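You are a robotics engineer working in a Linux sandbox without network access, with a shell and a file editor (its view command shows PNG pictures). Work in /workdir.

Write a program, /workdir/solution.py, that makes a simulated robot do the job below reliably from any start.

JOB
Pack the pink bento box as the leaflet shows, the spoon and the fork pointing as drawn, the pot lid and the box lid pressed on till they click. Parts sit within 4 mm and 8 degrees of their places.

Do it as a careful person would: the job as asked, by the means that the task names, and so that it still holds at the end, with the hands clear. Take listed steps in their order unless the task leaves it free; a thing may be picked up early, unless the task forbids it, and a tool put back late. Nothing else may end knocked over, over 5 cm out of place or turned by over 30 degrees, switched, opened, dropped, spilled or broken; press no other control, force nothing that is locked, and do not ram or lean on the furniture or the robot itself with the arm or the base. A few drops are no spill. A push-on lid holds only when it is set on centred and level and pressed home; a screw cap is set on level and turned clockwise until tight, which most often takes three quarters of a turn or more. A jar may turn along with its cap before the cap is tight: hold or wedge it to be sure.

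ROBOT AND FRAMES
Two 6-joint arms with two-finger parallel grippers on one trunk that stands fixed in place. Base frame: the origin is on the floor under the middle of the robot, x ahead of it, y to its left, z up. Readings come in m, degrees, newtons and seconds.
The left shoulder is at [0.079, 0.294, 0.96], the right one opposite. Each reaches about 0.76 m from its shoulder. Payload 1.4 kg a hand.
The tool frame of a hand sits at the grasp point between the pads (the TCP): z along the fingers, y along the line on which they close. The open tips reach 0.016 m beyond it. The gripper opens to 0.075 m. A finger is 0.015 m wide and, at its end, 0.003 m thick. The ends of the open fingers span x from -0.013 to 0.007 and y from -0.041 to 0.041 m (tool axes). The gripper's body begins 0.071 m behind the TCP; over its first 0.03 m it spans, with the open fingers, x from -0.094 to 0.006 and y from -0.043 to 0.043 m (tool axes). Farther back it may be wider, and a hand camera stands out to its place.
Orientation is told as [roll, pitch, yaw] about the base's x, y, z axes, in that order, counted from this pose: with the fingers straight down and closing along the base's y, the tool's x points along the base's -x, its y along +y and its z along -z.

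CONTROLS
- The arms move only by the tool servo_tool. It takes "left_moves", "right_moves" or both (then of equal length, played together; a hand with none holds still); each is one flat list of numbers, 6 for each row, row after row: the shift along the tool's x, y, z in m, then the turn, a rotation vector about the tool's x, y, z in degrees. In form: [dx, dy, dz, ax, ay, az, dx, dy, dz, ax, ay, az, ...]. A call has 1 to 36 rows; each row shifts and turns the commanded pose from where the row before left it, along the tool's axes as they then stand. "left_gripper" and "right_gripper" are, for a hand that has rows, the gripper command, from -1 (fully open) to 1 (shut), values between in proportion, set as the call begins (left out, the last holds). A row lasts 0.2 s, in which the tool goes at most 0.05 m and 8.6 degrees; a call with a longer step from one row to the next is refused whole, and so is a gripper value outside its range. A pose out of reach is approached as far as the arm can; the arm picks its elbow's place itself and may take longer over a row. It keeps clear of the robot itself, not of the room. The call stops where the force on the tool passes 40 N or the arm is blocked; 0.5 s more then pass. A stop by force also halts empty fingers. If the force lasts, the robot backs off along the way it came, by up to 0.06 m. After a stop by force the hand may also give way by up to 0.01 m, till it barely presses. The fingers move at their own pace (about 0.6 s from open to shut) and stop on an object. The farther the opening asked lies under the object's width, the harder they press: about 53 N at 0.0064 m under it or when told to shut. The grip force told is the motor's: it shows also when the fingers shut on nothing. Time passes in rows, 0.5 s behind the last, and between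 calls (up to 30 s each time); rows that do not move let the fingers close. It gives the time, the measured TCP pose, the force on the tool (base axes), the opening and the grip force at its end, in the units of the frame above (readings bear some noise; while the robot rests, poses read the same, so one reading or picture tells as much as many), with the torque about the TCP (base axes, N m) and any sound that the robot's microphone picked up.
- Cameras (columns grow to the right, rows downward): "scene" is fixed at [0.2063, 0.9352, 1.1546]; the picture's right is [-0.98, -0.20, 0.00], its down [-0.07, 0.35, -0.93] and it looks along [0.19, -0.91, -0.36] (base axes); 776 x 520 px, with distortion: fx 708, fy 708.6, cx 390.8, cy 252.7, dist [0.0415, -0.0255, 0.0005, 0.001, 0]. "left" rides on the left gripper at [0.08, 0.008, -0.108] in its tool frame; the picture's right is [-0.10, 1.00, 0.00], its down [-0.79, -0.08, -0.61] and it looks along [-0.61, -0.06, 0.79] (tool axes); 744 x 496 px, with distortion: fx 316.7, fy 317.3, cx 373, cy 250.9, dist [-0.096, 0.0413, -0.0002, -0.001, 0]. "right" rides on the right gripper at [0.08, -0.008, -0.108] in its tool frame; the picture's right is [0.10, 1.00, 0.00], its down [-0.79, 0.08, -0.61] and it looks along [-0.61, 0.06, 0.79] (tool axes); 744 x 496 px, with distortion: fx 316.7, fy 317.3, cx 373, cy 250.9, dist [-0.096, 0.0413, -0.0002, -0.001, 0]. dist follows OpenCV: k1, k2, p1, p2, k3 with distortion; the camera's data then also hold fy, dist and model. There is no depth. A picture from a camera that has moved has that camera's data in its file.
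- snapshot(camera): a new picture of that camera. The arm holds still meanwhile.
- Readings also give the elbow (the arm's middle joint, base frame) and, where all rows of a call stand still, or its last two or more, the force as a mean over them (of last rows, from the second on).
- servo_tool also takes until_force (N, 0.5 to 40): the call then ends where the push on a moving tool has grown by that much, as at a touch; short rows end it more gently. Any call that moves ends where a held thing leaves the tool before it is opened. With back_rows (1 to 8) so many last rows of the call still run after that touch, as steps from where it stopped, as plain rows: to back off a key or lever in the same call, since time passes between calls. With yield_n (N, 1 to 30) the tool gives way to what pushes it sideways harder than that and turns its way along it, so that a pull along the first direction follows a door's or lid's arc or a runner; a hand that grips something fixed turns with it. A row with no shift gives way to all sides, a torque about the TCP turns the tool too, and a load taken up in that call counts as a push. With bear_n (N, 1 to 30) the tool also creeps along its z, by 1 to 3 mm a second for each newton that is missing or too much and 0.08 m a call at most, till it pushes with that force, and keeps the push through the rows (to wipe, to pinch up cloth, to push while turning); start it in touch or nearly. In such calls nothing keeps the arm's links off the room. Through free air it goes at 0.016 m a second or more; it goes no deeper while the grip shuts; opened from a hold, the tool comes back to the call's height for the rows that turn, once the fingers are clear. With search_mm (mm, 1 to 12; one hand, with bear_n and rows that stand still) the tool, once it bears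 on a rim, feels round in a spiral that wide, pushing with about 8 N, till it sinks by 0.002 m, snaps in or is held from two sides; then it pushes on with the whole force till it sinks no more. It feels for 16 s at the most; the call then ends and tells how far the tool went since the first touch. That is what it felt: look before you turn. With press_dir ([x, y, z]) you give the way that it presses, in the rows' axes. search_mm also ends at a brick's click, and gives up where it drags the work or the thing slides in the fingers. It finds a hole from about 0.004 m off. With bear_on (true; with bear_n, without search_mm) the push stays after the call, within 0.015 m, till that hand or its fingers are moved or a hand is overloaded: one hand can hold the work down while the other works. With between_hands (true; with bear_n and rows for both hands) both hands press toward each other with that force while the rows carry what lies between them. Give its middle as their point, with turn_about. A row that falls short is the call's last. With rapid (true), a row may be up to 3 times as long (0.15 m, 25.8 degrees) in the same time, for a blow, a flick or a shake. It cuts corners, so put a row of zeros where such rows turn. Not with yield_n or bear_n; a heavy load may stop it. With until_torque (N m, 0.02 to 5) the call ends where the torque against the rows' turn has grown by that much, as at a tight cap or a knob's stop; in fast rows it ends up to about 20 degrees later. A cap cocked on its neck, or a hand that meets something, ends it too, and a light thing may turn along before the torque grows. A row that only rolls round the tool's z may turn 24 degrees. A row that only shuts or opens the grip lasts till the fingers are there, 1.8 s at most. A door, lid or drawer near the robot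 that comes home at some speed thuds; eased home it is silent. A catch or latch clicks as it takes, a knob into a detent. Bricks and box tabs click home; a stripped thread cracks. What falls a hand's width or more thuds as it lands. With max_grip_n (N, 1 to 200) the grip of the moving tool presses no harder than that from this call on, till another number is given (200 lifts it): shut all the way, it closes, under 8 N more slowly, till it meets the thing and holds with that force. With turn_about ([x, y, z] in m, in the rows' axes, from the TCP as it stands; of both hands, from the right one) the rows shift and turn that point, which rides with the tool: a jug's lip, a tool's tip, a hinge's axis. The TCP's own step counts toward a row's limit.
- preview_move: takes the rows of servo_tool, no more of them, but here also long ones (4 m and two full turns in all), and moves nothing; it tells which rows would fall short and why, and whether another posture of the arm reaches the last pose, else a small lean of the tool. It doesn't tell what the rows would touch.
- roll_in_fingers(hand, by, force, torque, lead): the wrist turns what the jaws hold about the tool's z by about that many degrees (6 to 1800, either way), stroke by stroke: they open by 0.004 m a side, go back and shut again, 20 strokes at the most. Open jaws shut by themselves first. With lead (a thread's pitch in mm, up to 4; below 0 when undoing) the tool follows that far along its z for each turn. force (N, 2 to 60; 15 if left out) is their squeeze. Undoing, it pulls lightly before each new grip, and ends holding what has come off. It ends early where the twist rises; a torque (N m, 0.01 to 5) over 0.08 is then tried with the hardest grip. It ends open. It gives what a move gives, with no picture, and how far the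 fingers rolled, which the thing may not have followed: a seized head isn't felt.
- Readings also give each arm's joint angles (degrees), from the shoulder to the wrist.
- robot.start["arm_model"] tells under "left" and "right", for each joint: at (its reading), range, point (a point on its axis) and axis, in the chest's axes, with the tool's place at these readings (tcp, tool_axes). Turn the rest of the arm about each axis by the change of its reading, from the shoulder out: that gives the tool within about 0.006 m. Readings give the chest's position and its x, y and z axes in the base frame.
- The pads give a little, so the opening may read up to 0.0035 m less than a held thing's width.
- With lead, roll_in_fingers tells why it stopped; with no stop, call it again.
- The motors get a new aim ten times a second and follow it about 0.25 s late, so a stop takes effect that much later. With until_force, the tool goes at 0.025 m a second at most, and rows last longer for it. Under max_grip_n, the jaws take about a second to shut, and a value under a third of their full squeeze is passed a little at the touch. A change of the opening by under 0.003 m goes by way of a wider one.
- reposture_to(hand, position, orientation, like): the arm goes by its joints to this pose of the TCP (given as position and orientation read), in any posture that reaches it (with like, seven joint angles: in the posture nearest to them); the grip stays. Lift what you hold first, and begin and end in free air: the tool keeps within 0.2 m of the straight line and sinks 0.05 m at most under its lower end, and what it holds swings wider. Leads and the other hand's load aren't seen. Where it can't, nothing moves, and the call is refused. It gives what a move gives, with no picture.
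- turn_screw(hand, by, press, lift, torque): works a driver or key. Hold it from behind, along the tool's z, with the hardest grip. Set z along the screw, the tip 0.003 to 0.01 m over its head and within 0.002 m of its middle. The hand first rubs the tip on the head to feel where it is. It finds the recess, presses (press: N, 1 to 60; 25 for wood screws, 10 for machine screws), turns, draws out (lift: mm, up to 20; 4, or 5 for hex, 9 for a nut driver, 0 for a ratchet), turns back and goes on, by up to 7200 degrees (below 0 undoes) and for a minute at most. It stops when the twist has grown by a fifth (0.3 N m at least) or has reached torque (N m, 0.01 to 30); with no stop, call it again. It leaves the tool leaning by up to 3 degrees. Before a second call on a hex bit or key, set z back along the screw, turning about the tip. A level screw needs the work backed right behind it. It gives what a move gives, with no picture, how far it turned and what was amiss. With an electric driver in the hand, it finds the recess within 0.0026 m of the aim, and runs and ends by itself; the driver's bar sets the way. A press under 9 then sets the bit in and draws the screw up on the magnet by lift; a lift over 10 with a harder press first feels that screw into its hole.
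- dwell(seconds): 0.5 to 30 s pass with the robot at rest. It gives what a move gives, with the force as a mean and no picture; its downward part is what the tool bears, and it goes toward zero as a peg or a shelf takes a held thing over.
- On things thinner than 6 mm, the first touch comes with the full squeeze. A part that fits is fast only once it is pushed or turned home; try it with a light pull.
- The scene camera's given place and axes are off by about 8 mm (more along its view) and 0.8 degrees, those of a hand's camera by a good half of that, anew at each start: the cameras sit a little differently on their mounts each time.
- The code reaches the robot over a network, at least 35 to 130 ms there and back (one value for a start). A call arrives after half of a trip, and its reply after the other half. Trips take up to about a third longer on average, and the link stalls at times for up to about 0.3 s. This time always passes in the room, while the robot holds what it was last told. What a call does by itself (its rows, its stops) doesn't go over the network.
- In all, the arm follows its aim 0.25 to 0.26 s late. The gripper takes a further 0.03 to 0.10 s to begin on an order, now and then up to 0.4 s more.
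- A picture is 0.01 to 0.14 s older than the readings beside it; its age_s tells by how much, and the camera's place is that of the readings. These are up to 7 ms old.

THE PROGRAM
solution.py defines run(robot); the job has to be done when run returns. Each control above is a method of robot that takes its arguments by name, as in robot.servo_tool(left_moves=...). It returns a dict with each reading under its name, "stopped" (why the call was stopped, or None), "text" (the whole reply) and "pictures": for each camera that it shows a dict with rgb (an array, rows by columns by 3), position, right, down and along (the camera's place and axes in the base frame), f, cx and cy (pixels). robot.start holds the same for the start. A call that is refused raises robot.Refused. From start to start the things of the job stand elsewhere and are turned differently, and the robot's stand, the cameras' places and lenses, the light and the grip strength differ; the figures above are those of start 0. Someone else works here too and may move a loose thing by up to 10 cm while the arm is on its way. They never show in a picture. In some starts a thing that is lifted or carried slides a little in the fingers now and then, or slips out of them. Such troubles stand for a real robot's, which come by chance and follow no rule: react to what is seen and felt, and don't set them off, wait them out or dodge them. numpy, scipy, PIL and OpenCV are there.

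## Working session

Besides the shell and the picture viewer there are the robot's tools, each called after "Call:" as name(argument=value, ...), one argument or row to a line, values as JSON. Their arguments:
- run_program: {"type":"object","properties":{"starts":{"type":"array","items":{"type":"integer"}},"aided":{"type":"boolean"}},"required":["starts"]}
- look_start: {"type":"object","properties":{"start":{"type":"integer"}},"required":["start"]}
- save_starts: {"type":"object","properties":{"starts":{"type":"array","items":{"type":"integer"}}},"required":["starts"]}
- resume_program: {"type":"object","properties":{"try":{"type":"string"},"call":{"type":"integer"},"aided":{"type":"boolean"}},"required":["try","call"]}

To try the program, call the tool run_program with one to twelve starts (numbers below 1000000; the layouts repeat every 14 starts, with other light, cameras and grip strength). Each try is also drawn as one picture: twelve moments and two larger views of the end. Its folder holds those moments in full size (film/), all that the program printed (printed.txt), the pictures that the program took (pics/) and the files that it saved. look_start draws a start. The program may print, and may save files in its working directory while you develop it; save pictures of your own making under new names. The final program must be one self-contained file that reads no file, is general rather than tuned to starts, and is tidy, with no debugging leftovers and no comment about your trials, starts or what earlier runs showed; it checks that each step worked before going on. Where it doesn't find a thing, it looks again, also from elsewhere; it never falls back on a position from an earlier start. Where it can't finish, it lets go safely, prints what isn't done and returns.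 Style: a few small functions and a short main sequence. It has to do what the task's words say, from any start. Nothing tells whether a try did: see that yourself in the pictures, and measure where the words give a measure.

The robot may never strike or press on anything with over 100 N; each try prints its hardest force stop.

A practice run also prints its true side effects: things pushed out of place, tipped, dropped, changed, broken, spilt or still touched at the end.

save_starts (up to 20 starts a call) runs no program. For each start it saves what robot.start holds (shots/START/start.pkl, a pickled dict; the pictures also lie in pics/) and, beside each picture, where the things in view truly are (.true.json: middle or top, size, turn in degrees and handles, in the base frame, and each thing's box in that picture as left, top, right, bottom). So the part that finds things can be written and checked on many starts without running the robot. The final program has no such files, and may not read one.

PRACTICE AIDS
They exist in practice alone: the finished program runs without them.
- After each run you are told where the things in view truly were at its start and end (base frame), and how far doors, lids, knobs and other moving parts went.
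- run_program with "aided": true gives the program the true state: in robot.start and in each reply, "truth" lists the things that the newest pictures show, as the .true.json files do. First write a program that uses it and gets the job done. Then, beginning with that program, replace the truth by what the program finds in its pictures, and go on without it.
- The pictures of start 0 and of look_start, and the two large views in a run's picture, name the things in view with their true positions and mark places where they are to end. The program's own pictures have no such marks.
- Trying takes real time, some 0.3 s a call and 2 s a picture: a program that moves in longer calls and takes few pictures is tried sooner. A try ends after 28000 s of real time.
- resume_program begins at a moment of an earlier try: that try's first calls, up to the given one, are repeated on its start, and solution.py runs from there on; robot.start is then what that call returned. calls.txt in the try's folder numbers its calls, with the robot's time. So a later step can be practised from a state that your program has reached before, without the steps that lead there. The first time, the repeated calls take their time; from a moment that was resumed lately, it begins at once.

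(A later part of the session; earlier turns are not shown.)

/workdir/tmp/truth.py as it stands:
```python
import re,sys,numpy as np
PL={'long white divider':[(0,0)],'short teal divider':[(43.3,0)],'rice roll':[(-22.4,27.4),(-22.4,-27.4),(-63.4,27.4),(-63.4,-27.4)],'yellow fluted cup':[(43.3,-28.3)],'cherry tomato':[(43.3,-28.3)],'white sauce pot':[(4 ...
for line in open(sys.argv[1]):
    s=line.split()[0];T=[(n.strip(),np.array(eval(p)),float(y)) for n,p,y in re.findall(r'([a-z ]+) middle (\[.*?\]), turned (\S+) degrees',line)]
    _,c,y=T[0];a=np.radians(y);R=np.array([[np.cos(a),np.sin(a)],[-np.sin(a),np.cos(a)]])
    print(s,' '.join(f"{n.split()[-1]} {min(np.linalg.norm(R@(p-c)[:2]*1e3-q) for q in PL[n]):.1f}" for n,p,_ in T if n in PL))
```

Call:
run_program(
  starts=[129,130,120,121,122,124,125],
)

```text
start 129: the program ran to its end; ended at 973 s after 658 calls; force stops 0; side effects: none; picture: runs/063_start129/film.png
truly, at the start (base frame, m): pink bento box middle [0.501, -0.09, 0.774], turned 147.0 degrees; long white divider middle [0.669, 0.192, 0.763], turned -99.0 degrees; short teal divider middle [0.586, 0.117, 0.767], turned -90.0 degrees; rice roll middle [0.506, 0.292, 0.763], turned -135.0 degrees; rice roll middle [0.568, 0.394, 0.759], turned 82.0 degrees; rice roll middle [0.506, 0.161, 0.763], turned 174.0 degrees; rice roll middle [0.321, 0.362, 0.759], turned 5.0 degrees; yellow fluted cup middle [0.534, 0.088, 0.76], turned -55.0 degrees; cherry tomato middle [0.341, -0.141, 0.757], turned 115.0 degrees; white sauce pot middle [0.495, 0.371, 0.755], turned -154.0 degrees; cream cutlery deck middle [0.398, -0.317, 0.757], turned -90.0 degrees; blue baby spoon middle [0.398, -0.443, 0.755], turned -180.0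 degrees; orange baby fork middle [0.634, -0.481, 0.751], turned -159.0 degrees; green pot lid middle [0.405, 0.364, 0.753], turned -154.0 degrees; teal bento lid middle [0.544, -0.317, 0.762], turned -90.0 degrees; yellow tray middle [0.471, -0.345, 0.751], turned -90.0 degrees
truly, at the end (base frame, m): pink bento box middle [0.404, -0.057, 0.774], turned -178.0 degrees; long white divider middle [0.404, -0.057, 0.767], turned 92.0 degrees; short teal divider middle [0.361, -0.059, 0.767], turned 2.0 degrees; rice roll middle [0.426, -0.03, 0.763], turned -118.0 degrees; rice roll middle [0.467, -0.028, 0.763], turned 104.0 degrees; rice roll middle [0.428, -0.083, 0.763], turned 173.0 degrees; rice roll middle [0.47, -0.083, 0.763], turned 46.0 degrees; yellow fluted cup middle [0.358, -0.031, 0.76], turned -8.0 degrees; cherry tomato middle [0.361, -0.029, 0.764], turned 156.0 degrees; white sauce pot middle [0.362, -0.086, 0.759], turned 109.0 degrees; cream cutlery deck middle [0.405, -0.057, 0.793], turned 2.0 degrees; orange baby fork middle [0.404, -0.026, 0.795], turned -177.0 degrees; green pot lid middle [0.362, -0.086, 0.772], turned 139.0 degrees; teal bento lid middle [0.404, -0.057, 0.809], turned -178.0 degrees; yellow tray middle [0.471, -0.345, 0.751], turned -90.0 degrees; blue tray middle [0.467, 0.185, 0.752], turned -85.0 degrees
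Trying again: the long divider is not where it was.
Trying again: the short divider is farther away than it seemed.
Trying again: the lid slipped out.
The box is packed and closed.

start 130: the program ran to its end; ended at 964 s after 673 calls; force stops 0; side effects: none; picture: runs/063_start130/film.png
truly, at the start (base frame, m): pink bento box middle [0.507, 0.064, 0.774], turned 86.0 degrees; long white divider middle [0.697, 0.409, 0.763], turned -83.0 degrees; short teal divider middle [0.586, 0.267, 0.767], turned -90.0 degrees; rice roll middle [0.42, 0.51, 0.759], turned 172.0 degrees; rice roll middle [0.365, 0.265, 0.763], turned -80.0 degrees; rice roll middle [0.353, 0.037, 0.759], turned 92.0 degrees; rice roll middle [0.53, 0.412, 0.763], turned 179.0 degrees; yellow fluted cup middle [0.395, 0.112, 0.756], turned -31.0 degrees; cherry tomato middle [0.617, 0.085, 0.757], turned 1.0 degrees; white sauce pot middle [0.317, 0.513, 0.755], turned -177.0 degrees; cream cutlery deck middle [0.398, -0.167, 0.757], turned -90.0 degrees; blue baby spoon middle [0.398, -0.293, 0.755], turned -180.0 degrees; orange baby fork middle [0.582, -0.347, 0.751], turned -10.0 degrees; green pot lid middle [0.474, 0.4, 0.757], turned -77.0 degrees; teal bento lid middle [0.544, -0.167, 0.762], turned -90.0 degrees; yellow tray middle [0.471, -0.195, 0.751], turned -90.0 degrees
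truly, at the end (base frame, m): pink bento box middle [0.421, 0.023, 0.774], turned -180.0 degrees; cream cutlery deck middle [0.422, 0.024, 0.793], turned -180.0 degrees; blue baby spoon middle [0.422, -0.005, 0.795], turned -179.0 degrees; orange baby fork middle [0.421, 0.053, 0.795], turned -179.0 degrees; teal bento lid middle [0.421, 0.023, 0.809], turned -179.0 degrees; blue tray middle [0.471, 0.335, 0.752], turned -90.0 degrees; yellow tray middle [0.471, -0.195, 0.751], turned -90.0 degrees
Trying again: the long divider does not slip in.
Trying again: the roll is not where it was.
Trying again: the spoon does not slip in.
The box is packed and closed.

start 120: the program ran to its end; ended at 831 s after 584 calls; force stops 0; side effects: none; picture: runs/063_start120/film.png
truly, at the start (base frame, m): pink bento box middle [0.372, -0.049, 0.774], turned 90.0 degrees; long white divider middle [0.634, 0.257, 0.763], turned -147.0 degrees; short teal divider middle [0.536, 0.167, 0.767], turned -90.0 degrees; rice roll middle [0.469, 0.144, 0.763], turned 160.0 degrees; rice roll middle [0.52, 0.08, 0.759], turned 78.0 degrees; rice roll middle [0.272, 0.066, 0.759], turned -39.0 degrees; rice roll middle [0.669, 0.352, 0.759], turned -8.0 degrees; yellow fluted cup middle [0.481, 0.448, 0.756], turned -83.0 degrees; cherry tomato middle [0.374, 0.08, 0.757], turned -175.0 degrees; white sauce pot middle [0.402, 0.427, 0.755], turned 144.0 degrees; cream cutlery deck middle [0.348, -0.267, 0.757], turned -90.0 degrees; blue baby spoon middle [0.348, -0.393, 0.755], turned -180.0 degrees; orange baby fork middle [0.246, -0.396, 0.751], turned -81.0 degrees; green pot lid middle [0.231, 0.219, 0.753], turned -125.0 degrees; teal bento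 lid middle [0.494, -0.267, 0.762], turned -90.0 degrees; blue tray middle [0.421, 0.235, 0.752], turned -90.0 degrees
truly, at the end (base frame, m): pink bento box middle [0.389, 0.0, 0.774], turned 180.0 degrees; long white divider middle [0.389, 0.0, 0.767], turned 89.0 degrees; short teal divider middle [0.345, 0.001, 0.767], turned 0.0 degrees; rice roll middle [0.453, -0.029, 0.763], turned 150.0 degrees; rice roll middle [0.409, 0.027, 0.763], turned 147.0 degrees; rice roll middle [0.411, -0.026, 0.763], turned 11.0 degrees; rice roll middle [0.453, 0.028, 0.763], turned 15.0 degrees; yellow fluted cup middle [0.346, 0.03, 0.76], turned -111.0 degrees; cherry tomato middle [0.345, 0.03, 0.764], turned -136.0 degrees; white sauce pot middle [0.346, -0.029, 0.759], turned 54.0 degrees; cream cutlery deck middle [0.39, 0.001, 0.793], turned 179.0 degrees; blue baby spoon middle [0.387, -0.029, 0.795], turned 180.0 degrees; orange baby fork middle [0.391, 0.03, 0.795], turned 180.0 degrees; green pot lid middle [0.346, -0.029, 0.772], turned 144.0 degrees; teal bento lid middle [0.389, 0.0, 0.809], turned 179.0 degrees; yellow tray middle [0.421, -0.295, 0.751], turned -90.0 degrees
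The box is packed and closed.

start 121: the program ran to its end; ended at 984 s after 659 calls; force stops 0; side effects: none; picture: runs/063_start121/film.png
truly, at the start (base frame, m): pink bento box middle [0.537, -0.069, 0.774], turned 16.0 degrees; long white divider middle [0.453, 0.201, 0.767], turned 53.0 degrees; short teal divider middle [0.586, 0.117, 0.767], turned -90.0 degrees; rice roll middle [0.413, 0.389, 0.759], turned 159.0 degrees; rice roll middle [0.719, 0.302, 0.759], turned 15.0 degrees; rice roll middle [0.533, 0.221, 0.763], turned 88.0 degrees; rice roll middle [0.477, 0.109, 0.763], turned -51.0 degrees; yellow fluted cup middle [0.328, -0.141, 0.756], turned 13.0 degrees; cherry tomato middle [0.34, 0.379, 0.757], turned 33.0 degrees; white sauce pot middle [0.473, 0.401, 0.755], turned 159.0 degrees; cream cutlery deck middle [0.407, -0.289, 0.757], turned -93.0 degrees; blue baby spoon middle [0.401, -0.415, 0.755], turned 178.0 degrees; orange baby fork middle [0.547, -0.422, 0.755], turned 178.0 degrees; green pot lid middle [0.358, -0.005, 0.753], turned 117.0 degrees; teal bento lid middle [0.553, -0.296, 0.762], turned -93.0 degrees; yellow tray middle [0.479, -0.32, 0.751], turned -93.0 degrees
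truly, at the end (base frame, m): pink bento box middle [0.406, -0.064, 0.774], turned 180.0 degrees; long white divider middle [0.407, -0.064, 0.767], turned -90.0 degrees; short teal divider middle [0.363, -0.064, 0.767], turned 0.0 degrees; rice roll middle [0.468, -0.094, 0.763], turned 66.0 degrees; rice roll middle [0.47, -0.037, 0.763], turned -95.0 degrees; rice roll middle [0.428, -0.037, 0.763], turned 98.0 degrees; rice roll middle [0.428, -0.093, 0.763], turned -64.0 degrees; yellow fluted cup middle [0.363, -0.034, 0.76], turned 34.0 degrees; cherry tomato middle [0.362, -0.035, 0.764], turned -157.0 degrees; white sauce pot middle [0.362, -0.093, 0.759], turned 70.0 degrees; cream cutlery deck middle [0.407, -0.064, 0.793], turned 180.0 degrees; blue baby spoon middle [0.406, -0.093, 0.795], turned 180.0 degrees; orange baby fork middle [0.408, -0.034, 0.795], turned -180.0 degrees; green pot lid middle [0.362, -0.093, 0.772], turned 136.0 degrees; teal bento lid middle [0.406, -0.064, 0.809], turned -180.0 degrees; yellow tray middle [0.479, -0.32, 0.751], turned -93.0 degrees
Trying again: the box is not where it was.
The box is packed and closed.

start 122: the program ran to its end; ended at 827 s after 556 calls; force stops 0; side effects: none; picture: runs/063_start122/film.png
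truly, at the start (base frame, m): pink bento box middle [0.487, 0.012, 0.774], turned -93.0 degrees; long white divider middle [0.465, 0.261, 0.767], turned -48.0 degrees; short teal divider middle [0.586, 0.217, 0.767], turned -90.0 degrees; rice roll middle [0.347, 0.445, 0.759], turned -116.0 degrees; rice roll middle [0.359, 0.043, 0.759], turned 5.0 degrees; rice roll middle [0.635, 0.453, 0.759], turned -117.0 degrees; rice roll middle [0.526, 0.394, 0.763], turned 128.0 degrees; yellow fluted cup middle [0.301, 0.231, 0.756], turned 40.0 degrees; cherry tomato middle [0.584, 0.111, 0.757], turned -108.0 degrees; white sauce pot middle [0.377, 0.335, 0.759], turned 4.0 degrees; cream cutlery deck middle [0.4, -0.216, 0.757], turned -87.0 degrees; blue baby spoon middle [0.407, -0.342, 0.755], turned -177.0 degrees; orange baby fork middle [0.553, -0.334, 0.755], turned -177.0 degrees; green pot lid middle [0.315, -0.029, 0.753], turned 176.0 degrees; teal bento lid middle [0.546, -0.208, 0.762], turned -87.0 degrees; blue tray middle [0.471, 0.285, 0.752], turned -90.0 degrees
truly, at the end (base frame, m): pink bento box middle [0.399, -0.003, 0.774], turned 180.0 degrees; cream cutlery deck middle [0.4, -0.002, 0.793], turned 180.0 degrees; blue baby spoon middle [0.4, -0.031, 0.795], turned 180.0 degrees; orange baby fork middle [0.399, 0.029, 0.795], turned -180.0 degrees; teal bento lid middle [0.399, -0.003, 0.809], turned 179.0 degrees; blue tray middle [0.472, 0.285, 0.752], turned -90.0 degrees; yellow tray middle [0.474, -0.24, 0.751], turned -87.0 degrees
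The box is packed and closed.

start 124: the program ran to its end; ended at 880 s after 574 calls; force stops 0; side effects: none; picture: runs/063_start124/film.png
truly, at the start (base frame, m): pink bento box middle [0.472, -0.02, 0.774], turned -177.0 degrees; long white divider middle [0.679, 0.216, 0.763], turned 158.0 degrees; short teal divider middle [0.571, 0.161, 0.767], turned -91.0 degrees; rice roll middle [0.418, 0.185, 0.763], turned -157.0 degrees; rice roll middle [0.482, 0.136, 0.763], turned 5.0 degrees; rice roll middle [0.555, 0.339, 0.763], turned -173.0 degrees; rice roll middle [0.456, 0.301, 0.763], turned -156.0 degrees; yellow fluted cup middle [0.618, -0.087, 0.756], turned -138.0 degrees; cherry tomato middle [0.494, 0.195, 0.761], turned -122.0 degrees; white sauce pot middle [0.773, 0.288, 0.755], turned -49.0 degrees; cream cutlery deck middle [0.409, -0.243, 0.757], turned -90.0 degrees; blue baby spoon middle [0.408, -0.369, 0.755], turned 180.0 degrees; orange baby fork middle [0.554, -0.37, 0.755], turned 180.0 degrees; green pot lid middle [0.36, 0.311, 0.757], turned 13.0 degrees; teal bento lid middle [0.555, -0.244, 0.762], turned -90.0 degrees; yellow tray middle [0.482, -0.272, 0.751], turned -90.0 degrees
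truly, at the end (base frame, m): pink bento box middle [0.411, -0.019, 0.774], turned -178.0 degrees; long white divider middle [0.411, -0.019, 0.767], turned 92.0 degrees; short teal divider middle [0.368, -0.02, 0.767], turned 1.0 degrees; rice roll middle [0.432, 0.008, 0.763], turned -142.0 degrees; rice roll middle [0.433, -0.047, 0.763], turned -3.0 degrees; rice roll middle [0.473, 0.01, 0.763], turned -140.0 degrees; rice roll middle [0.475, -0.046, 0.763], turned -166.0 degrees; yellow fluted cup middle [0.367, 0.007, 0.76], turned -55.0 degrees; cherry tomato middle [0.365, 0.009, 0.764], turned 130.0 degrees; white sauce pot middle [0.366, -0.05, 0.759], turned -137.0 degrees; cream cutlery deck middle [0.411, -0.019, 0.793], turned -178.0 degrees; blue baby spoon middle [0.41, -0.048, 0.795], turned -178.0 degrees; orange baby fork middle [0.412, 0.012, 0.795], turned -178.0 degrees; green pot lid middle [0.366, -0.05, 0.772], turned -17.0 degrees; teal bento lid middle [0.411, -0.019, 0.809], turned -178.0 degrees; blue tray middle [0.458, 0.231, 0.752], turned -91.0 degrees
Trying again: the long divider does not slip in.
Trying again: the roll slipped out.
Trying again: the pot is farther away than it seemed.
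Trying again: the pot is farther away than it seemed.
Trying again: the fork does not slip in.
The box is packed and closed.

start 125: the program ran to its end; ended at 819 s after 560 calls; force stops 0; side effects: none; picture: runs/063_start125/film.png
truly, at the start (base frame, m): pink bento box middle [0.422, 0.026, 0.774], turned -83.0 degrees; long white divider middle [0.601, 0.452, 0.763], turned 152.0 degrees; short teal divider middle [0.536, 0.217, 0.767], turned -90.0 degrees; rice roll middle [0.387, 0.464, 0.759], turned 159.0 degrees; rice roll middle [0.348, 0.393, 0.763], turned -73.0 degrees; rice roll middle [0.251, 0.196, 0.759], turned -48.0 degrees; rice roll middle [0.473, 0.317, 0.763], turned 8.0 degrees; yellow fluted cup middle [0.288, 0.039, 0.756], turned -121.0 degrees; cherry tomato middle [0.53, 0.064, 0.757], turned -35.0 degrees; white sauce pot middle [0.507, 0.383, 0.759], turned 22.0 degrees; cream cutlery deck middle [0.341, -0.196, 0.757], turned -88.0 degrees; blue baby spoon middle [0.336, -0.387, 0.751], turned 1.0 degrees; orange baby fork middle [0.492, -0.316, 0.755], turned -178.0 degrees; green pot lid middle [0.482, 0.255, 0.757], turned 175.0 degrees; teal bento lid middle [0.487, -0.19, 0.762], turned -88.0 degrees; blue tray middle [0.421, 0.285, 0.752], turned -90.0 degrees
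truly, at the end (base frame, m): pink bento box middle [0.404, 0.004, 0.774], turned -179.0 degrees; long white divider middle [0.404, 0.004, 0.767], turned 91.0 degrees; short teal divider middle [0.36, 0.004, 0.767], turned 1.0 degrees; rice roll middle [0.468, 0.033, 0.763], turned 130.0 degrees; rice roll middle [0.466, -0.022, 0.763], turned -173.0 degrees; rice roll middle [0.425, -0.022, 0.763], turned 45.0 degrees; rice roll middle [0.426, 0.032, 0.763], turned 19.0 degrees; yellow fluted cup middle [0.359, 0.032, 0.76], turned -76.0 degrees; cherry tomato middle [0.36, 0.03, 0.764], turned -104.0 degrees; white sauce pot middle [0.359, -0.024, 0.759], turned -7.0 degrees; cream cutlery deck middle [0.404, 0.004, 0.793], turned -179.0 degrees; blue baby spoon middle [0.401, -0.026, 0.795], turned -179.0 degrees; orange baby fork middle [0.403, 0.034, 0.795], turned -179.0 degrees; green pot lid middle [0.359, -0.024, 0.772], turned 104.0 degrees; teal bento lid middle [0.404, 0.004, 0.809], turned -179.0 degrees; blue tray middle [0.421, 0.285, 0.752], turned -90.0 degrees
Trying again: the long divider does not slip in.
The box is packed and closed.
```

```bash
cd /workdir/tmp; cmp ../solution.py final_v5.py && echo same; export OMP_NUM_THREADS=1 OPENBLAS_NUM_THREADS=1; cat > t63.txt <<'E'
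129 pink bento box middle [0.404, -0.057, 0.774], turned -178.0 degrees; long white divider middle [0.404, -0.057, 0.767], turned 92.0 degrees; short teal divider middle [0.361, -0.059, 0.767], turned 2.0 degrees; rice roll middle [0.426, -0.03, 0.763], turned -118.0 degrees; rice roll middle [0.467, -0.028, 0.763], turned 104.0 degrees; rice roll middle [0.428, -0.083, 0.763], turned 173.0 degrees; rice roll middle [0.47, -0.083, 0.763], turned 46.0 degrees; yellow fluted cup middle [0.358, -0.031, 0.76], turned -8.0 degrees; cherry tomato middle [0.361, -0.029, 0.764], turned 156.0 degrees; white sauce pot middle [0.362, -0.086, 0.759], turned 109.0 degrees; cream cutlery deck middle [0.405, -0.057, 0.793], turned 2.0 degrees; orange baby fork middle [0.404, -0.026, 0.795], turned -177.0 degrees; green pot lid middle [0.362, -0.086, 0.772], turned 139.0 degrees; teal bento lid middle [0.404, -0.057, 0.809], turned -178.0 degrees
120 pink bento box middle [0.389, 0.0, 0.774], turned 180.0 degrees; long white divider middle [0.389, 0.0, 0.767], turned 89.0 degrees; short teal divider middle [0.345, 0.001, 0.767], turned 0.0 degrees; rice roll middle [0.453, -0.029, 0.763], turned 150.0 degrees; rice roll middle [0.409, 0.027, 0.763], turned 147.0 degrees; rice roll middle [0.411, -0.026, 0.763], turned 11.0 degrees; rice roll middle [0.453, 0.028, 0.763], turned 15.0 degrees; yellow fluted cup middle [0.346, 0.03, 0.76], turned -111.0 degrees; cherry tomato middle [0.345, 0.03, 0.764], turned -136.0 degrees; white sauce pot middle [0.346, -0.029, 0.759], turned 54.0 degrees; cream cutlery deck middle [0.39, 0.001, 0.793], turned 179.0 degrees; blue baby spoon middle [0.387, -0.029, 0.795], turned 180.0 degrees; orange baby fork middle [0.391, 0.03, 0.795], turned 180.0 degrees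; green pot lid middle [0.346, -0.029, 0.772], turned 144.0 degrees; teal bento lid middle [0.389, 0.0, 0.809], turned 179.0 degrees
121 pink bento box middle [0.406, -0.064, 0.774], turned 180.0 degrees; long white divider middle [0.407, -0.064, 0.767], turned -90.0 degrees; short teal divider middle [0.363, -0.064, 0.767], turned 0.0 degrees; rice roll middle [0.468, -0.094, 0.763], turned 66.0 degrees; rice roll middle [0.47, -0.037, 0.763], turned -95.0 degrees; rice roll middle [0.428, -0.037, 0.763], turned 98.0 degrees; rice roll middle [0.428, -0.093, 0.763], turned -64.0 degrees; yellow fluted cup middle [0.363, -0.034, 0.76], turned 34.0 degrees; cherry tomato middle [0.362, -0.035, 0.764], turned -157.0 degrees; white sauce pot middle [0.362, -0.093, 0.759], turned 70.0 degrees; cream cutlery deck middle [0.407, -0.064, 0.793], turned 180.0 degrees; blue baby spoon middle [0.406, -0.093, 0.795], turned 180.0 degrees; orange baby fork middle [0.408, -0.034, 0.795], turned -180.0 degrees; green pot lid middle [0.362, -0.093, 0.772], turned 136.0 degrees; teal bento lid middle [0.406, -0.064, 0.809], turned -180.0 degrees
124 pink bento box middle [0.411, -0.019, 0.774], turned -178.0 degrees; long white divider middle [0.411, -0.019, 0.767], turned 92.0 degrees; short teal divider middle [0.368, -0.02, 0.767], turned 1.0 degrees; rice roll middle [0.432, 0.008, 0.763], turned -142.0 degrees; rice roll middle [0.433, -0.047, 0.763], turned -3.0 degrees; rice roll middle [0.473, 0.01, 0.763], turned -140.0 degrees; rice roll middle [0.475, -0.046, 0.763], turned -166.0 degrees; yellow fluted cup middle [0.367, 0.007, 0.76], turned -55.0 degrees; cherry tomato middle [0.365, 0.009, 0.764], turned 130.0 degrees; white sauce pot middle [0.366, -0.05, 0.759], turned -137.0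 degrees; cream cutlery deck middle [0.411, -0.019, 0.793], turned -178.0 degrees; blue baby spoon middle [0.41, -0.048, 0.795], turned -178.0 degrees; orange baby fork middle [0.412, 0.012, 0.795], turned -178.0 degrees; green pot lid middle [0.366, -0.05, 0.772], turned -17.0 degrees; teal bento lid middle [0.411, -0.019, 0.809], turned -178.0 degrees
125 pink bento box middle [0.404, 0.004, 0.774], turned -179.0 degrees; long white divider middle [0.404, 0.004, 0.767], turned 91.0 degrees; short teal divider middle [0.36, 0.004, 0.767], turned 1.0 degrees; rice roll middle [0.468, 0.033, 0.763], turned 130.0 degrees; rice roll middle [0.466, -0.022, 0.763], turned -173.0 degrees; rice roll middle [0.425, -0.022, 0.763], turned 45.0 degrees; rice roll middle [0.426, 0.032, 0.763], turned 19.0 degrees; yellow fluted cup middle [0.359, 0.032, 0.76], turned -76.0 degrees; cherry tomato middle [0.36, 0.03, 0.764], turned -104.0 degrees; white sauce pot middle [0.359, -0.024, 0.759], turned -7.0 degrees; cream cutlery deck middle [0.404, 0.004, 0.793], turned -179.0 degrees; blue baby spoon middle [0.401, -0.026, 0.795], turned -179.0 degrees; orange baby fork middle [0.403, 0.034, 0.795], turned -179.0 degrees; green pot lid middle [0.359, -0.024, 0.772], turned 104.0 degrees; teal bento lid middle [0.404, 0.004, 0.809], turned -179.0 degrees
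E
python truth.py t63.txt; python verify.py 063_start129 063_start130 063_start122 063_start124
```

```text
same
129 divider 0.0 divider 0.6 roll 1.3 roll 0.8 roll 0.9 roll 1.9 cup 1.9 tomato 1.8 pot 0.8 deck 1.0 fork 1.5 lid 0.8 lid 0.0
120 divider 0.0 divider 1.2 roll 1.7 roll 2.4 roll 1.5 roll 0.8 cup 1.7 tomato 1.8 pot 0.8 deck 1.4 spoon 2.2 fork 2.0 lid 0.8 lid 0.0
121 divider 1.0 divider 0.3 roll 3.0 roll 0.7 roll 0.6 roll 1.6 cup 1.7 tomato 1.0 pot 1.0 deck 1.0 spoon 1.0 fork 2.0 lid 1.0 lid 0.0
124 divider 0.0 divider 0.6 roll 1.2 roll 1.9 roll 0.7 roll 1.9 cup 0.8 tomato 2.1 pot 3.0 deck 0.0 spoon 2.3 fork 2.3 lid 3.0 lid 0.0
125 divider 0.0 divider 1.0 roll 1.2 roll 1.9 roll 2.1 roll 0.2 cup 1.3 tomato 1.6 pot 2.4 deck 0.0 spoon 3.5 fork 0.5 lid 2.4 lid 0.0
063_start129 675: fork 2.1/-0° spoon 1.7/1° | 572: roll 0.9 roll 0.8 roll 2.6 roll 1.3 cup 2.4 potlid 1.4 tomato 2.2
063_start130 693: fork 1.2/0° spoon 2.2/1° | 547: roll 2.7 roll 0.6 roll 1.0 roll 1.1 cup 1.4 potlid 2.7 tomato 1.8
063_start122 572: fork 1.7/0° spoon 2.1/-0° | 464: roll 1.0 roll 1.1 roll 1.1 roll 3.0 cup 1.1 potlid 2.3 tomato 1.6
063_start124 592: fork 2.9/-0° spoon 1.1/0° | 494: roll 0.9 roll 0.8 roll 1.5 roll 0.3 cup 1.1 potlid 2.6 tomato 1.2
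```

View /workdir/tmp/m0.png

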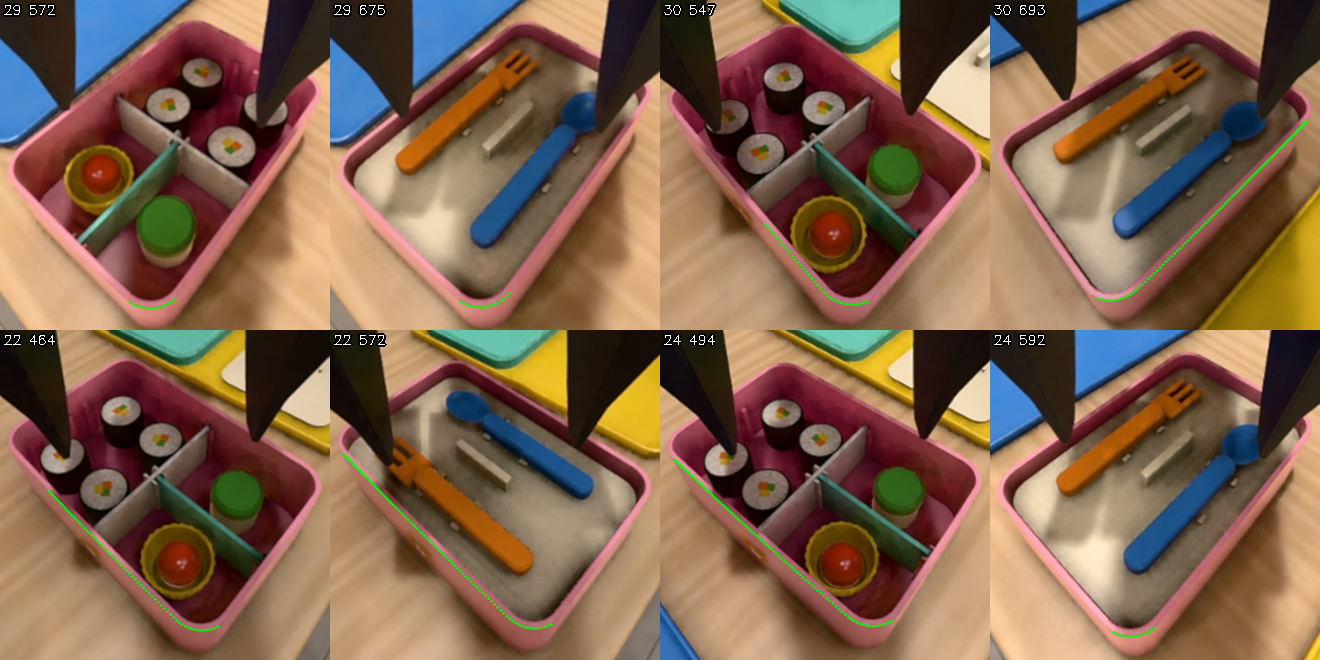

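Call:
run_program(
  starts=[123,126,127,128,131,132,133],
)

```text
start 123: the program ran to its end; ended at 791 s after 546 calls; force stops 0; side effects: none; picture: runs/064_start123/film.png
truly, at the start (base frame, m): pink bento box middle [0.427, -0.011, 0.774], turned -91.0 degrees; long white divider middle [0.61, 0.256, 0.763], turned -132.0 degrees; short teal divider middle [0.536, 0.167, 0.767], turned -90.0 degrees; rice roll middle [0.249, 0.238, 0.759], turned -2.0 degrees; rice roll middle [0.275, 0.058, 0.759], turned 51.0 degrees; rice roll middle [0.46, 0.339, 0.763], turned -98.0 degrees; rice roll middle [0.503, 0.425, 0.759], turned 96.0 degrees; yellow fluted cup middle [0.282, -0.048, 0.756], turned -89.0 degrees; cherry tomato middle [0.467, 0.244, 0.761], turned -159.0 degrees; white sauce pot middle [0.488, 0.191, 0.759], turned -8.0 degrees; cream cutlery deck middle [0.364, -0.247, 0.757], turned -90.0 degrees; blue baby spoon middle [0.364, -0.373, 0.755], turned -180.0 degrees; orange baby fork middle [0.51, -0.373, 0.755], turned -180.0 degrees; green pot lid middle [0.301, 0.204, 0.757], turned -170.0 degrees; teal bento lid middle [0.51, -0.247, 0.762], turned -90.0 degrees; blue tray middle [0.421, 0.235, 0.752], turned -90.0 degrees
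truly, at the end (base frame, m): pink bento box middle [0.401, -0.014, 0.774], turned -178.0 degrees; long white divider middle [0.402, -0.014, 0.767], turned 92.0 degrees; short teal divider middle [0.358, -0.015, 0.767], turned 1.0 degrees; rice roll middle [0.422, 0.015, 0.763], turned 109.0 degrees; rice roll middle [0.423, -0.041, 0.763], turned 113.0 degrees; rice roll middle [0.467, -0.04, 0.763], turned 173.0 degrees; rice roll middle [0.464, 0.016, 0.763], turned 108.0 degrees; yellow fluted cup middle [0.356, 0.013, 0.76], turned -39.0 degrees; cherry tomato middle [0.357, 0.013, 0.764], turned 132.0 degrees; white sauce pot middle [0.358, -0.044, 0.759], turned -118.0 degrees; cream cutlery deck middle [0.402, -0.013, 0.793], turned -178.0 degrees; blue baby spoon middle [0.401, -0.042, 0.795], turned -178.0 degrees; orange baby fork middle [0.398, 0.017, 0.795], turned -178.0 degrees; green pot lid middle [0.358, -0.044, 0.772], turned 60.0 degrees; teal bento lid middle [0.401, -0.014, 0.809], turned -178.0 degrees; yellow tray middle [0.437, -0.275, 0.751], turned -90.0 degrees
Trying again: the long divider does not slip in.
The box is packed and closed.

start 126: the program ran to its end; ended at 848 s after 554 calls; force stops 0; side effects: none; picture: runs/064_start126/film.png
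truly, at the start (base frame, m): pink bento box middle [0.475, -0.067, 0.774], turned 86.0 degrees; long white divider middle [0.444, 0.418, 0.763], turned -107.0 degrees; short teal divider middle [0.586, 0.117, 0.767], turned -90.0 degrees; rice roll middle [0.534, 0.285, 0.763], turned -167.0 degrees; rice roll middle [0.342, 0.008, 0.759], turned -5.0 degrees; rice roll middle [0.458, 0.294, 0.763], turned 10.0 degrees; rice roll middle [0.365, 0.384, 0.759], turned -59.0 degrees; yellow fluted cup middle [0.601, -0.126, 0.756], turned 22.0 degrees; cherry tomato middle [0.506, 0.129, 0.761], turned -4.0 degrees; white sauce pot middle [0.638, 0.232, 0.755], turned 171.0 degrees; cream cutlery deck middle [0.398, -0.317, 0.757], turned -90.0 degrees; blue baby spoon middle [0.343, -0.1, 0.751], turned -99.0 degrees; orange baby fork middle [0.544, -0.443, 0.755], turned -180.0 degrees; green pot lid middle [0.628, -0.002, 0.753], turned 130.0 degrees; teal bento lid middle [0.544, -0.317, 0.762], turned -90.0 degrees; yellow tray middle [0.471, -0.345, 0.751], turned -90.0 degrees
truly, at the end (base frame, m): pink bento box middle [0.42, -0.054, 0.774], turned -179.0 degrees; long white divider middle [0.42, -0.053, 0.767], turned 91.0 degrees; short teal divider middle [0.377, -0.054, 0.767], turned 2.0 degrees; rice roll middle [0.483, -0.078, 0.763], turned -176.0 degrees; rice roll middle [0.442, -0.081, 0.763], turned 115.0 degrees; rice roll middle [0.439, -0.025, 0.763], turned 21.0 degrees; rice roll middle [0.483, -0.024, 0.763], turned -117.0 degrees; yellow fluted cup middle [0.375, -0.028, 0.76], turned 102.0 degrees; cherry tomato middle [0.374, -0.027, 0.764], turned -52.0 degrees; white sauce pot middle [0.376, -0.084, 0.759], turned 80.0 degrees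; cream cutlery deck middle [0.421, -0.054, 0.793], turned 1.0 degrees; blue baby spoon middle [0.42, -0.084, 0.795], turned -179.0 degrees; orange baby fork middle [0.42, -0.025, 0.795], turned -179.0 degrees; green pot lid middle [0.376, -0.084, 0.772], turned 73.0 degrees; teal bento lid middle [0.42, -0.054, 0.809], turned 2.0 degrees; yellow tray middle [0.471, -0.345, 0.751], turned -90.0 degrees
Trying again: the long divider does not slip in.
Trying again: the roll is not where it was.
The box is packed and closed.

start 127: the program ran to its end; ended at 828 s after 577 calls; force stops 0; side effects: none; picture: runs/064_start127/film.png
truly, at the start (base frame, m): pink bento box middle [0.521, 0.071, 0.774], turned 38.0 degrees; long white divider middle [0.69, 0.357, 0.763], turned 66.0 degrees; short teal divider middle [0.586, 0.267, 0.767], turned -90.0 degrees; rice roll middle [0.545, 0.242, 0.763], turned -152.0 degrees; rice roll middle [0.3, 0.285, 0.759], turned 70.0 degrees; rice roll middle [0.346, 0.041, 0.759], turned 158.0 degrees; rice roll middle [0.543, 0.309, 0.763], turned -65.0 degrees; yellow fluted cup middle [0.466, 0.558, 0.756], turned 155.0 degrees; cherry tomato middle [0.446, 0.331, 0.761], turned 104.0 degrees; white sauce pot middle [0.3, 0.354, 0.755], turned 171.0 degrees; cream cutlery deck middle [0.404, -0.16, 0.757], turned -87.0 degrees; blue baby spoon middle [0.409, -0.286, 0.755], turned -177.0 degrees; orange baby fork middle [0.555, -0.279, 0.755], turned -177.0 degrees; green pot lid middle [0.38, 0.558, 0.753], turned -22.0 degrees; teal bento lid middle [0.55, -0.153, 0.762], turned -87.0 degrees; blue tray middle [0.471, 0.335, 0.752], turned -90.0 degrees
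truly, at the end (base frame, m): pink bento box middle [0.406, 0.056, 0.774], turned 180.0 degrees; long white divider middle [0.405, 0.056, 0.767], turned -90.0 degrees; short teal divider middle [0.362, 0.056, 0.767], turned 0.0 degrees; rice roll middle [0.427, 0.085, 0.763], turned -73.0 degrees; rice roll middle [0.469, 0.027, 0.763], turned -11.0 degrees; rice roll middle [0.427, 0.029, 0.763], turned -163.0 degrees; rice roll middle [0.47, 0.085, 0.763], turned -55.0 degrees; yellow fluted cup middle [0.361, 0.084, 0.76], turned -55.0 degrees; cherry tomato middle [0.361, 0.085, 0.764], turned 114.0 degrees; white sauce pot middle [0.364, 0.028, 0.759], turned 138.0 degrees; cream cutlery deck middle [0.406, 0.057, 0.793], turned 180.0 degrees; blue baby spoon middle [0.402, 0.027, 0.795], turned 180.0 degrees; orange baby fork middle [0.405, 0.086, 0.795], turned 180.0 degrees; green pot lid middle [0.364, 0.028, 0.772], turned -109.0 degrees; teal bento lid middle [0.406, 0.056, 0.809], turned -180.0 degrees; blue tray middle [0.471, 0.335, 0.752], turned -90.0 degrees
Trying again: the roll is not where it was.
Trying again: the fork does not slip in.
The box is packed and closed.

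start 128: the program ran to its end; ended at 686 s after 363 calls; force stops 0; side effects: none; picture: runs/064_start128/film.png
truly, at the start (base frame, m): pink bento box middle [0.394, -0.086, 0.774], turned 58.0 degrees; long white divider middle [0.683, 0.183, 0.763], turned -6.0 degrees; short teal divider middle [0.586, 0.117, 0.767], turned -90.0 degrees; rice roll middle [0.445, 0.185, 0.763], turned 93.0 degrees; rice roll middle [0.59, 0.027, 0.759], turned 161.0 degrees; rice roll middle [0.492, 0.278, 0.763], turned -136.0 degrees; rice roll middle [0.593, -0.076, 0.759], turned 50.0 degrees; yellow fluted cup middle [0.467, 0.413, 0.756], turned 68.0 degrees; cherry tomato middle [0.545, 0.112, 0.761], turned -19.0 degrees; white sauce pot middle [0.373, 0.373, 0.755], turned 74.0 degrees; cream cutlery deck middle [0.398, -0.317, 0.757], turned -90.0 degrees; blue baby spoon middle [0.398, -0.443, 0.755], turned -180.0 degrees; orange baby fork middle [0.544, -0.443, 0.755], turned -180.0 degrees; green pot lid middle [0.697, 0.252, 0.753], turned -46.0 degrees; teal bento lid middle [0.544, -0.317, 0.762], turned -90.0 degrees; yellow tray middle [0.471, -0.345, 0.751], turned -90.0 degrees
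truly, at the end (base frame, m): pink bento box middle [0.399, -0.078, 0.774], turned 129.0 degrees; long white divider middle [0.424, 0.074, 0.759], turned -142.0 degrees; short teal divider middle [0.586, 0.117, 0.767], turned -90.0 degrees; rice roll middle [0.445, 0.185, 0.763], turned 93.0 degrees; rice roll middle [0.59, 0.027, 0.759], turned 161.0 degrees; rice roll middle [0.492, 0.278, 0.763], turned -136.0 degrees; rice roll middle [0.593, -0.076, 0.759], turned 50.0 degrees; yellow fluted cup middle [0.467, 0.413, 0.756], turned 68.0 degrees; cherry tomato middle [0.545, 0.112, 0.761], turned -19.0 degrees; white sauce pot middle [0.373, 0.373, 0.755], turned 74.0 degrees; cream cutlery deck middle [0.398, -0.317, 0.757], turned -90.0 degrees; blue baby spoon middle [0.398, -0.443, 0.755], turned -180.0 degrees; orange baby fork middle [0.544, -0.443, 0.755], turned -180.0 degrees; green pot lid middle [0.697, 0.252, 0.753], turned -46.0 degrees; teal bento lid middle [0.544, -0.317, 0.762], turned -90.0 degrees; yellow tray middle [0.471, -0.345, 0.751], turned -90.0 degrees
Trying again: the long divider does not slip in.
Trying again: the long divider has met something.
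Trying again: the long divider has met something.
Trying again: the long divider has met something.
Trying again: the long divider has met something.
Trying again: the long divider has met something.
Trying again: the long divider does not get to its place.
Trying again: the long divider has met something.
Trying again: the long divider has met something.
Trying again: the long divider has met something.
Trying again: the long divider has met something.
Trying again: the long divider has met something.
Trying again: the long divider has met something.
Trying again: the long divider is not where it was.
Trying again: the long divider is not where it was.
Trying again: the long divider is not where it was.
Trying again: the long divider is not where it was.
Trying again: the long divider is not where it was.
Trying again: the long divider is not where it was.
Trying again: the long divider is not where it was.
Stopped: the long divider could not be brought to its place. Not packed: long divider, short divider, roll, roll, roll, roll, pot, cup, pot lid, tomato, deck, fork, spoon, lid

start 131: the program ran to its end; ended at 884 s after 567 calls; force stops 0; side effects: none; picture: runs/064_start131/film.png
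truly, at the start (base frame, m): pink bento box middle [0.577, -0.098, 0.774], turned 85.0 degrees; long white divider middle [0.473, 0.227, 0.767], turned 98.0 degrees; short teal divider middle [0.636, 0.117, 0.767], turned -90.0 degrees; rice roll middle [0.417, -0.123, 0.759], turned -88.0 degrees; rice roll middle [0.55, 0.379, 0.759], turned -174.0 degrees; rice roll middle [0.538, 0.192, 0.763], turned 104.0 degrees; rice roll middle [0.401, 0.279, 0.763], turned -15.0 degrees; yellow fluted cup middle [0.697, 0.175, 0.756], turned -135.0 degrees; cherry tomato middle [0.72, 0.257, 0.757], turned -133.0 degrees; white sauce pot middle [0.344, 0.075, 0.755], turned 170.0 degrees; cream cutlery deck middle [0.448, -0.317, 0.757], turned -90.0 degrees; blue baby spoon middle [0.448, -0.443, 0.755], turned -180.0 degrees; orange baby fork middle [0.594, -0.443, 0.755], turned -180.0 degrees; green pot lid middle [0.501, 0.071, 0.758], turned -69.0 degrees; teal bento lid middle [0.594, -0.317, 0.762], turned -90.0 degrees; yellow tray middle [0.521, -0.345, 0.751], turned -90.0 degrees
truly, at the end (base frame, m): pink bento box middle [0.442, -0.053, 0.774], turned -178.0 degrees; long white divider middle [0.442, -0.053, 0.767], turned 92.0 degrees; short teal divider middle [0.399, -0.054, 0.767], turned 2.0 degrees; rice roll middle [0.463, -0.024, 0.763], turned -1.0 degrees; rice roll middle [0.504, -0.023, 0.763], turned -152.0 degrees; rice roll middle [0.465, -0.081, 0.763], turned 98.0 degrees; rice roll middle [0.505, -0.08, 0.763], turned -9.0 degrees; yellow fluted cup middle [0.399, -0.027, 0.76], turned -154.0 degrees; cherry tomato middle [0.396, -0.027, 0.764], turned 157.0 degrees; white sauce pot middle [0.401, -0.084, 0.759], turned 48.0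 degrees; cream cutlery deck middle [0.442, -0.053, 0.793], turned 2.0 degrees; blue baby spoon middle [0.441, -0.083, 0.795], turned -178.0 degrees; orange baby fork middle [0.442, -0.024, 0.795], turned -178.0 degrees; green pot lid middle [0.401, -0.084, 0.772], turned -43.0 degrees; teal bento lid middle [0.442, -0.053, 0.809], turned 2.0 degrees; yellow tray middle [0.521, -0.345, 0.751], turned -90.0 degrees
Trying again: the roll is not where it was.
The box is packed and closed.

start 132: the program ran to its end; ended at 892 s after 559 calls; force stops 0; side effects: none; picture: runs/064_start132/film.png
truly, at the start (base frame, m): pink bento box middle [0.529, -0.064, 0.774], turned -157.0 degrees; long white divider middle [0.52, 0.375, 0.763], turned -155.0 degrees; short teal divider middle [0.586, 0.117, 0.767], turned -90.0 degrees; rice roll middle [0.436, 0.076, 0.763], turned 140.0 degrees; rice roll middle [0.365, -0.161, 0.759], turned 64.0 degrees; rice roll middle [0.35, 0.197, 0.763], turned 83.0 degrees; rice roll middle [0.525, 0.129, 0.763], turned 26.0 degrees; yellow fluted cup middle [0.334, 0.391, 0.756], turned 135.0 degrees; cherry tomato middle [0.593, 0.234, 0.761], turned 26.0 degrees; white sauce pot middle [0.667, 0.187, 0.755], turned 16.0 degrees; cream cutlery deck middle [0.398, -0.317, 0.757], turned -90.0 degrees; blue baby spoon middle [0.345, -0.486, 0.751], turned 2.0 degrees; orange baby fork middle [0.534, -0.497, 0.751], turned 179.0 degrees; green pot lid middle [0.426, 0.37, 0.753], turned -2.0 degrees; teal bento lid middle [0.544, -0.317, 0.762], turned -90.0 degrees; blue tray middle [0.471, 0.185, 0.752], turned -90.0 degrees
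truly, at the end (base frame, m): pink bento box middle [0.402, -0.062, 0.774], turned 178.0 degrees; long white divider middle [0.401, -0.061, 0.767], turned 88.0 degrees; short teal divider middle [0.358, -0.06, 0.767], turned -1.0 degrees; rice roll middle [0.425, -0.036, 0.763], turned 68.0 degrees; rice roll middle [0.421, -0.09, 0.763], turned -39.0 degrees; rice roll middle [0.466, -0.037, 0.763], turned 21.0 degrees; rice roll middle [0.465, -0.092, 0.763], turned 15.0 degrees; yellow fluted cup middle [0.357, -0.033, 0.76], turned 2.0 degrees; cherry tomato middle [0.357, -0.032, 0.764], turned -95.0 degrees; white sauce pot middle [0.356, -0.089, 0.759], turned -65.0 degrees; cream cutlery deck middle [0.401, -0.061, 0.793], turned -2.0 degrees; blue baby spoon middle [0.398, -0.091, 0.795], turned 178.0 degrees; green pot lid middle [0.356, -0.089, 0.772], turned -93.0 degrees; teal bento lid middle [0.402, -0.062, 0.809], turned -1.0 degrees; yellow tray middle [0.471, -0.345, 0.751], turned -90.0 degrees; blue tray middle [0.471, 0.185, 0.752], turned -90.0 degrees
Trying again: the spoon was not gripped.
The box is packed and closed.

start 133: the program ran to its end; ended at 895 s after 573 calls; force stops 0; side effects: none; picture: runs/064_start133/film.png
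truly, at the start (base frame, m): pink bento box middle [0.563, -0.043, 0.774], turned 75.0 degrees; long white divider middle [0.432, 0.059, 0.763], turned 56.0 degrees; short teal divider middle [0.586, 0.167, 0.767], turned -90.0 degrees; rice roll middle [0.356, 0.413, 0.759], turned 62.0 degrees; rice roll middle [0.549, 0.165, 0.763], turned -174.0 degrees; rice roll middle [0.479, 0.248, 0.763], turned -78.0 degrees; rice roll middle [0.516, 0.322, 0.763], turned -36.0 degrees; yellow fluted cup middle [0.713, 0.322, 0.756], turned -153.0 degrees; cherry tomato middle [0.428, 0.253, 0.761], turned 104.0 degrees; white sauce pot middle [0.303, 0.291, 0.755], turned -156.0 degrees; cream cutlery deck middle [0.398, -0.267, 0.757], turned -90.0 degrees; blue baby spoon middle [0.344, -0.457, 0.751], turned -176.0 degrees; orange baby fork middle [0.544, -0.393, 0.755], turned -180.0 degrees; green pot lid middle [0.676, 0.237, 0.753], turned -60.0 degrees; teal bento lid middle [0.544, -0.267, 0.762], turned -90.0 degrees; yellow tray middle [0.471, -0.295, 0.751], turned -90.0 degrees
truly, at the end (base frame, m): pink bento box middle [0.389, -0.08, 0.774], turned 180.0 degrees; long white divider middle [0.389, -0.08, 0.767], turned 90.0 degrees; short teal divider middle [0.346, -0.08, 0.767], turned -1.0 degrees; rice roll middle [0.454, -0.052, 0.763], turned -8.0 degrees; rice roll middle [0.412, -0.106, 0.763], turned 176.0 degrees; rice roll middle [0.413, -0.052, 0.763], turned -69.0 degrees; rice roll middle [0.451, -0.107, 0.763], turned -57.0 degrees; yellow fluted cup middle [0.345, -0.052, 0.76], turned -147.0 degrees; cherry tomato middle [0.346, -0.051, 0.764], turned 4.0 degrees; white sauce pot middle [0.346, -0.107, 0.759], turned -68.0 degrees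; cream cutlery deck middle [0.39, -0.079, 0.793], turned 180.0 degrees; blue baby spoon middle [0.389, -0.109, 0.795], turned 180.0 degrees; orange baby fork middle [0.39, -0.049, 0.795], turned 180.0 degrees; green pot lid middle [0.346, -0.107, 0.772], turned -139.0 degrees; teal bento lid middle [0.389, -0.08, 0.809], turned -180.0 degrees; yellow tray middle [0.471, -0.295, 0.751], turned -90.0 degrees
The box is packed and closed.
```

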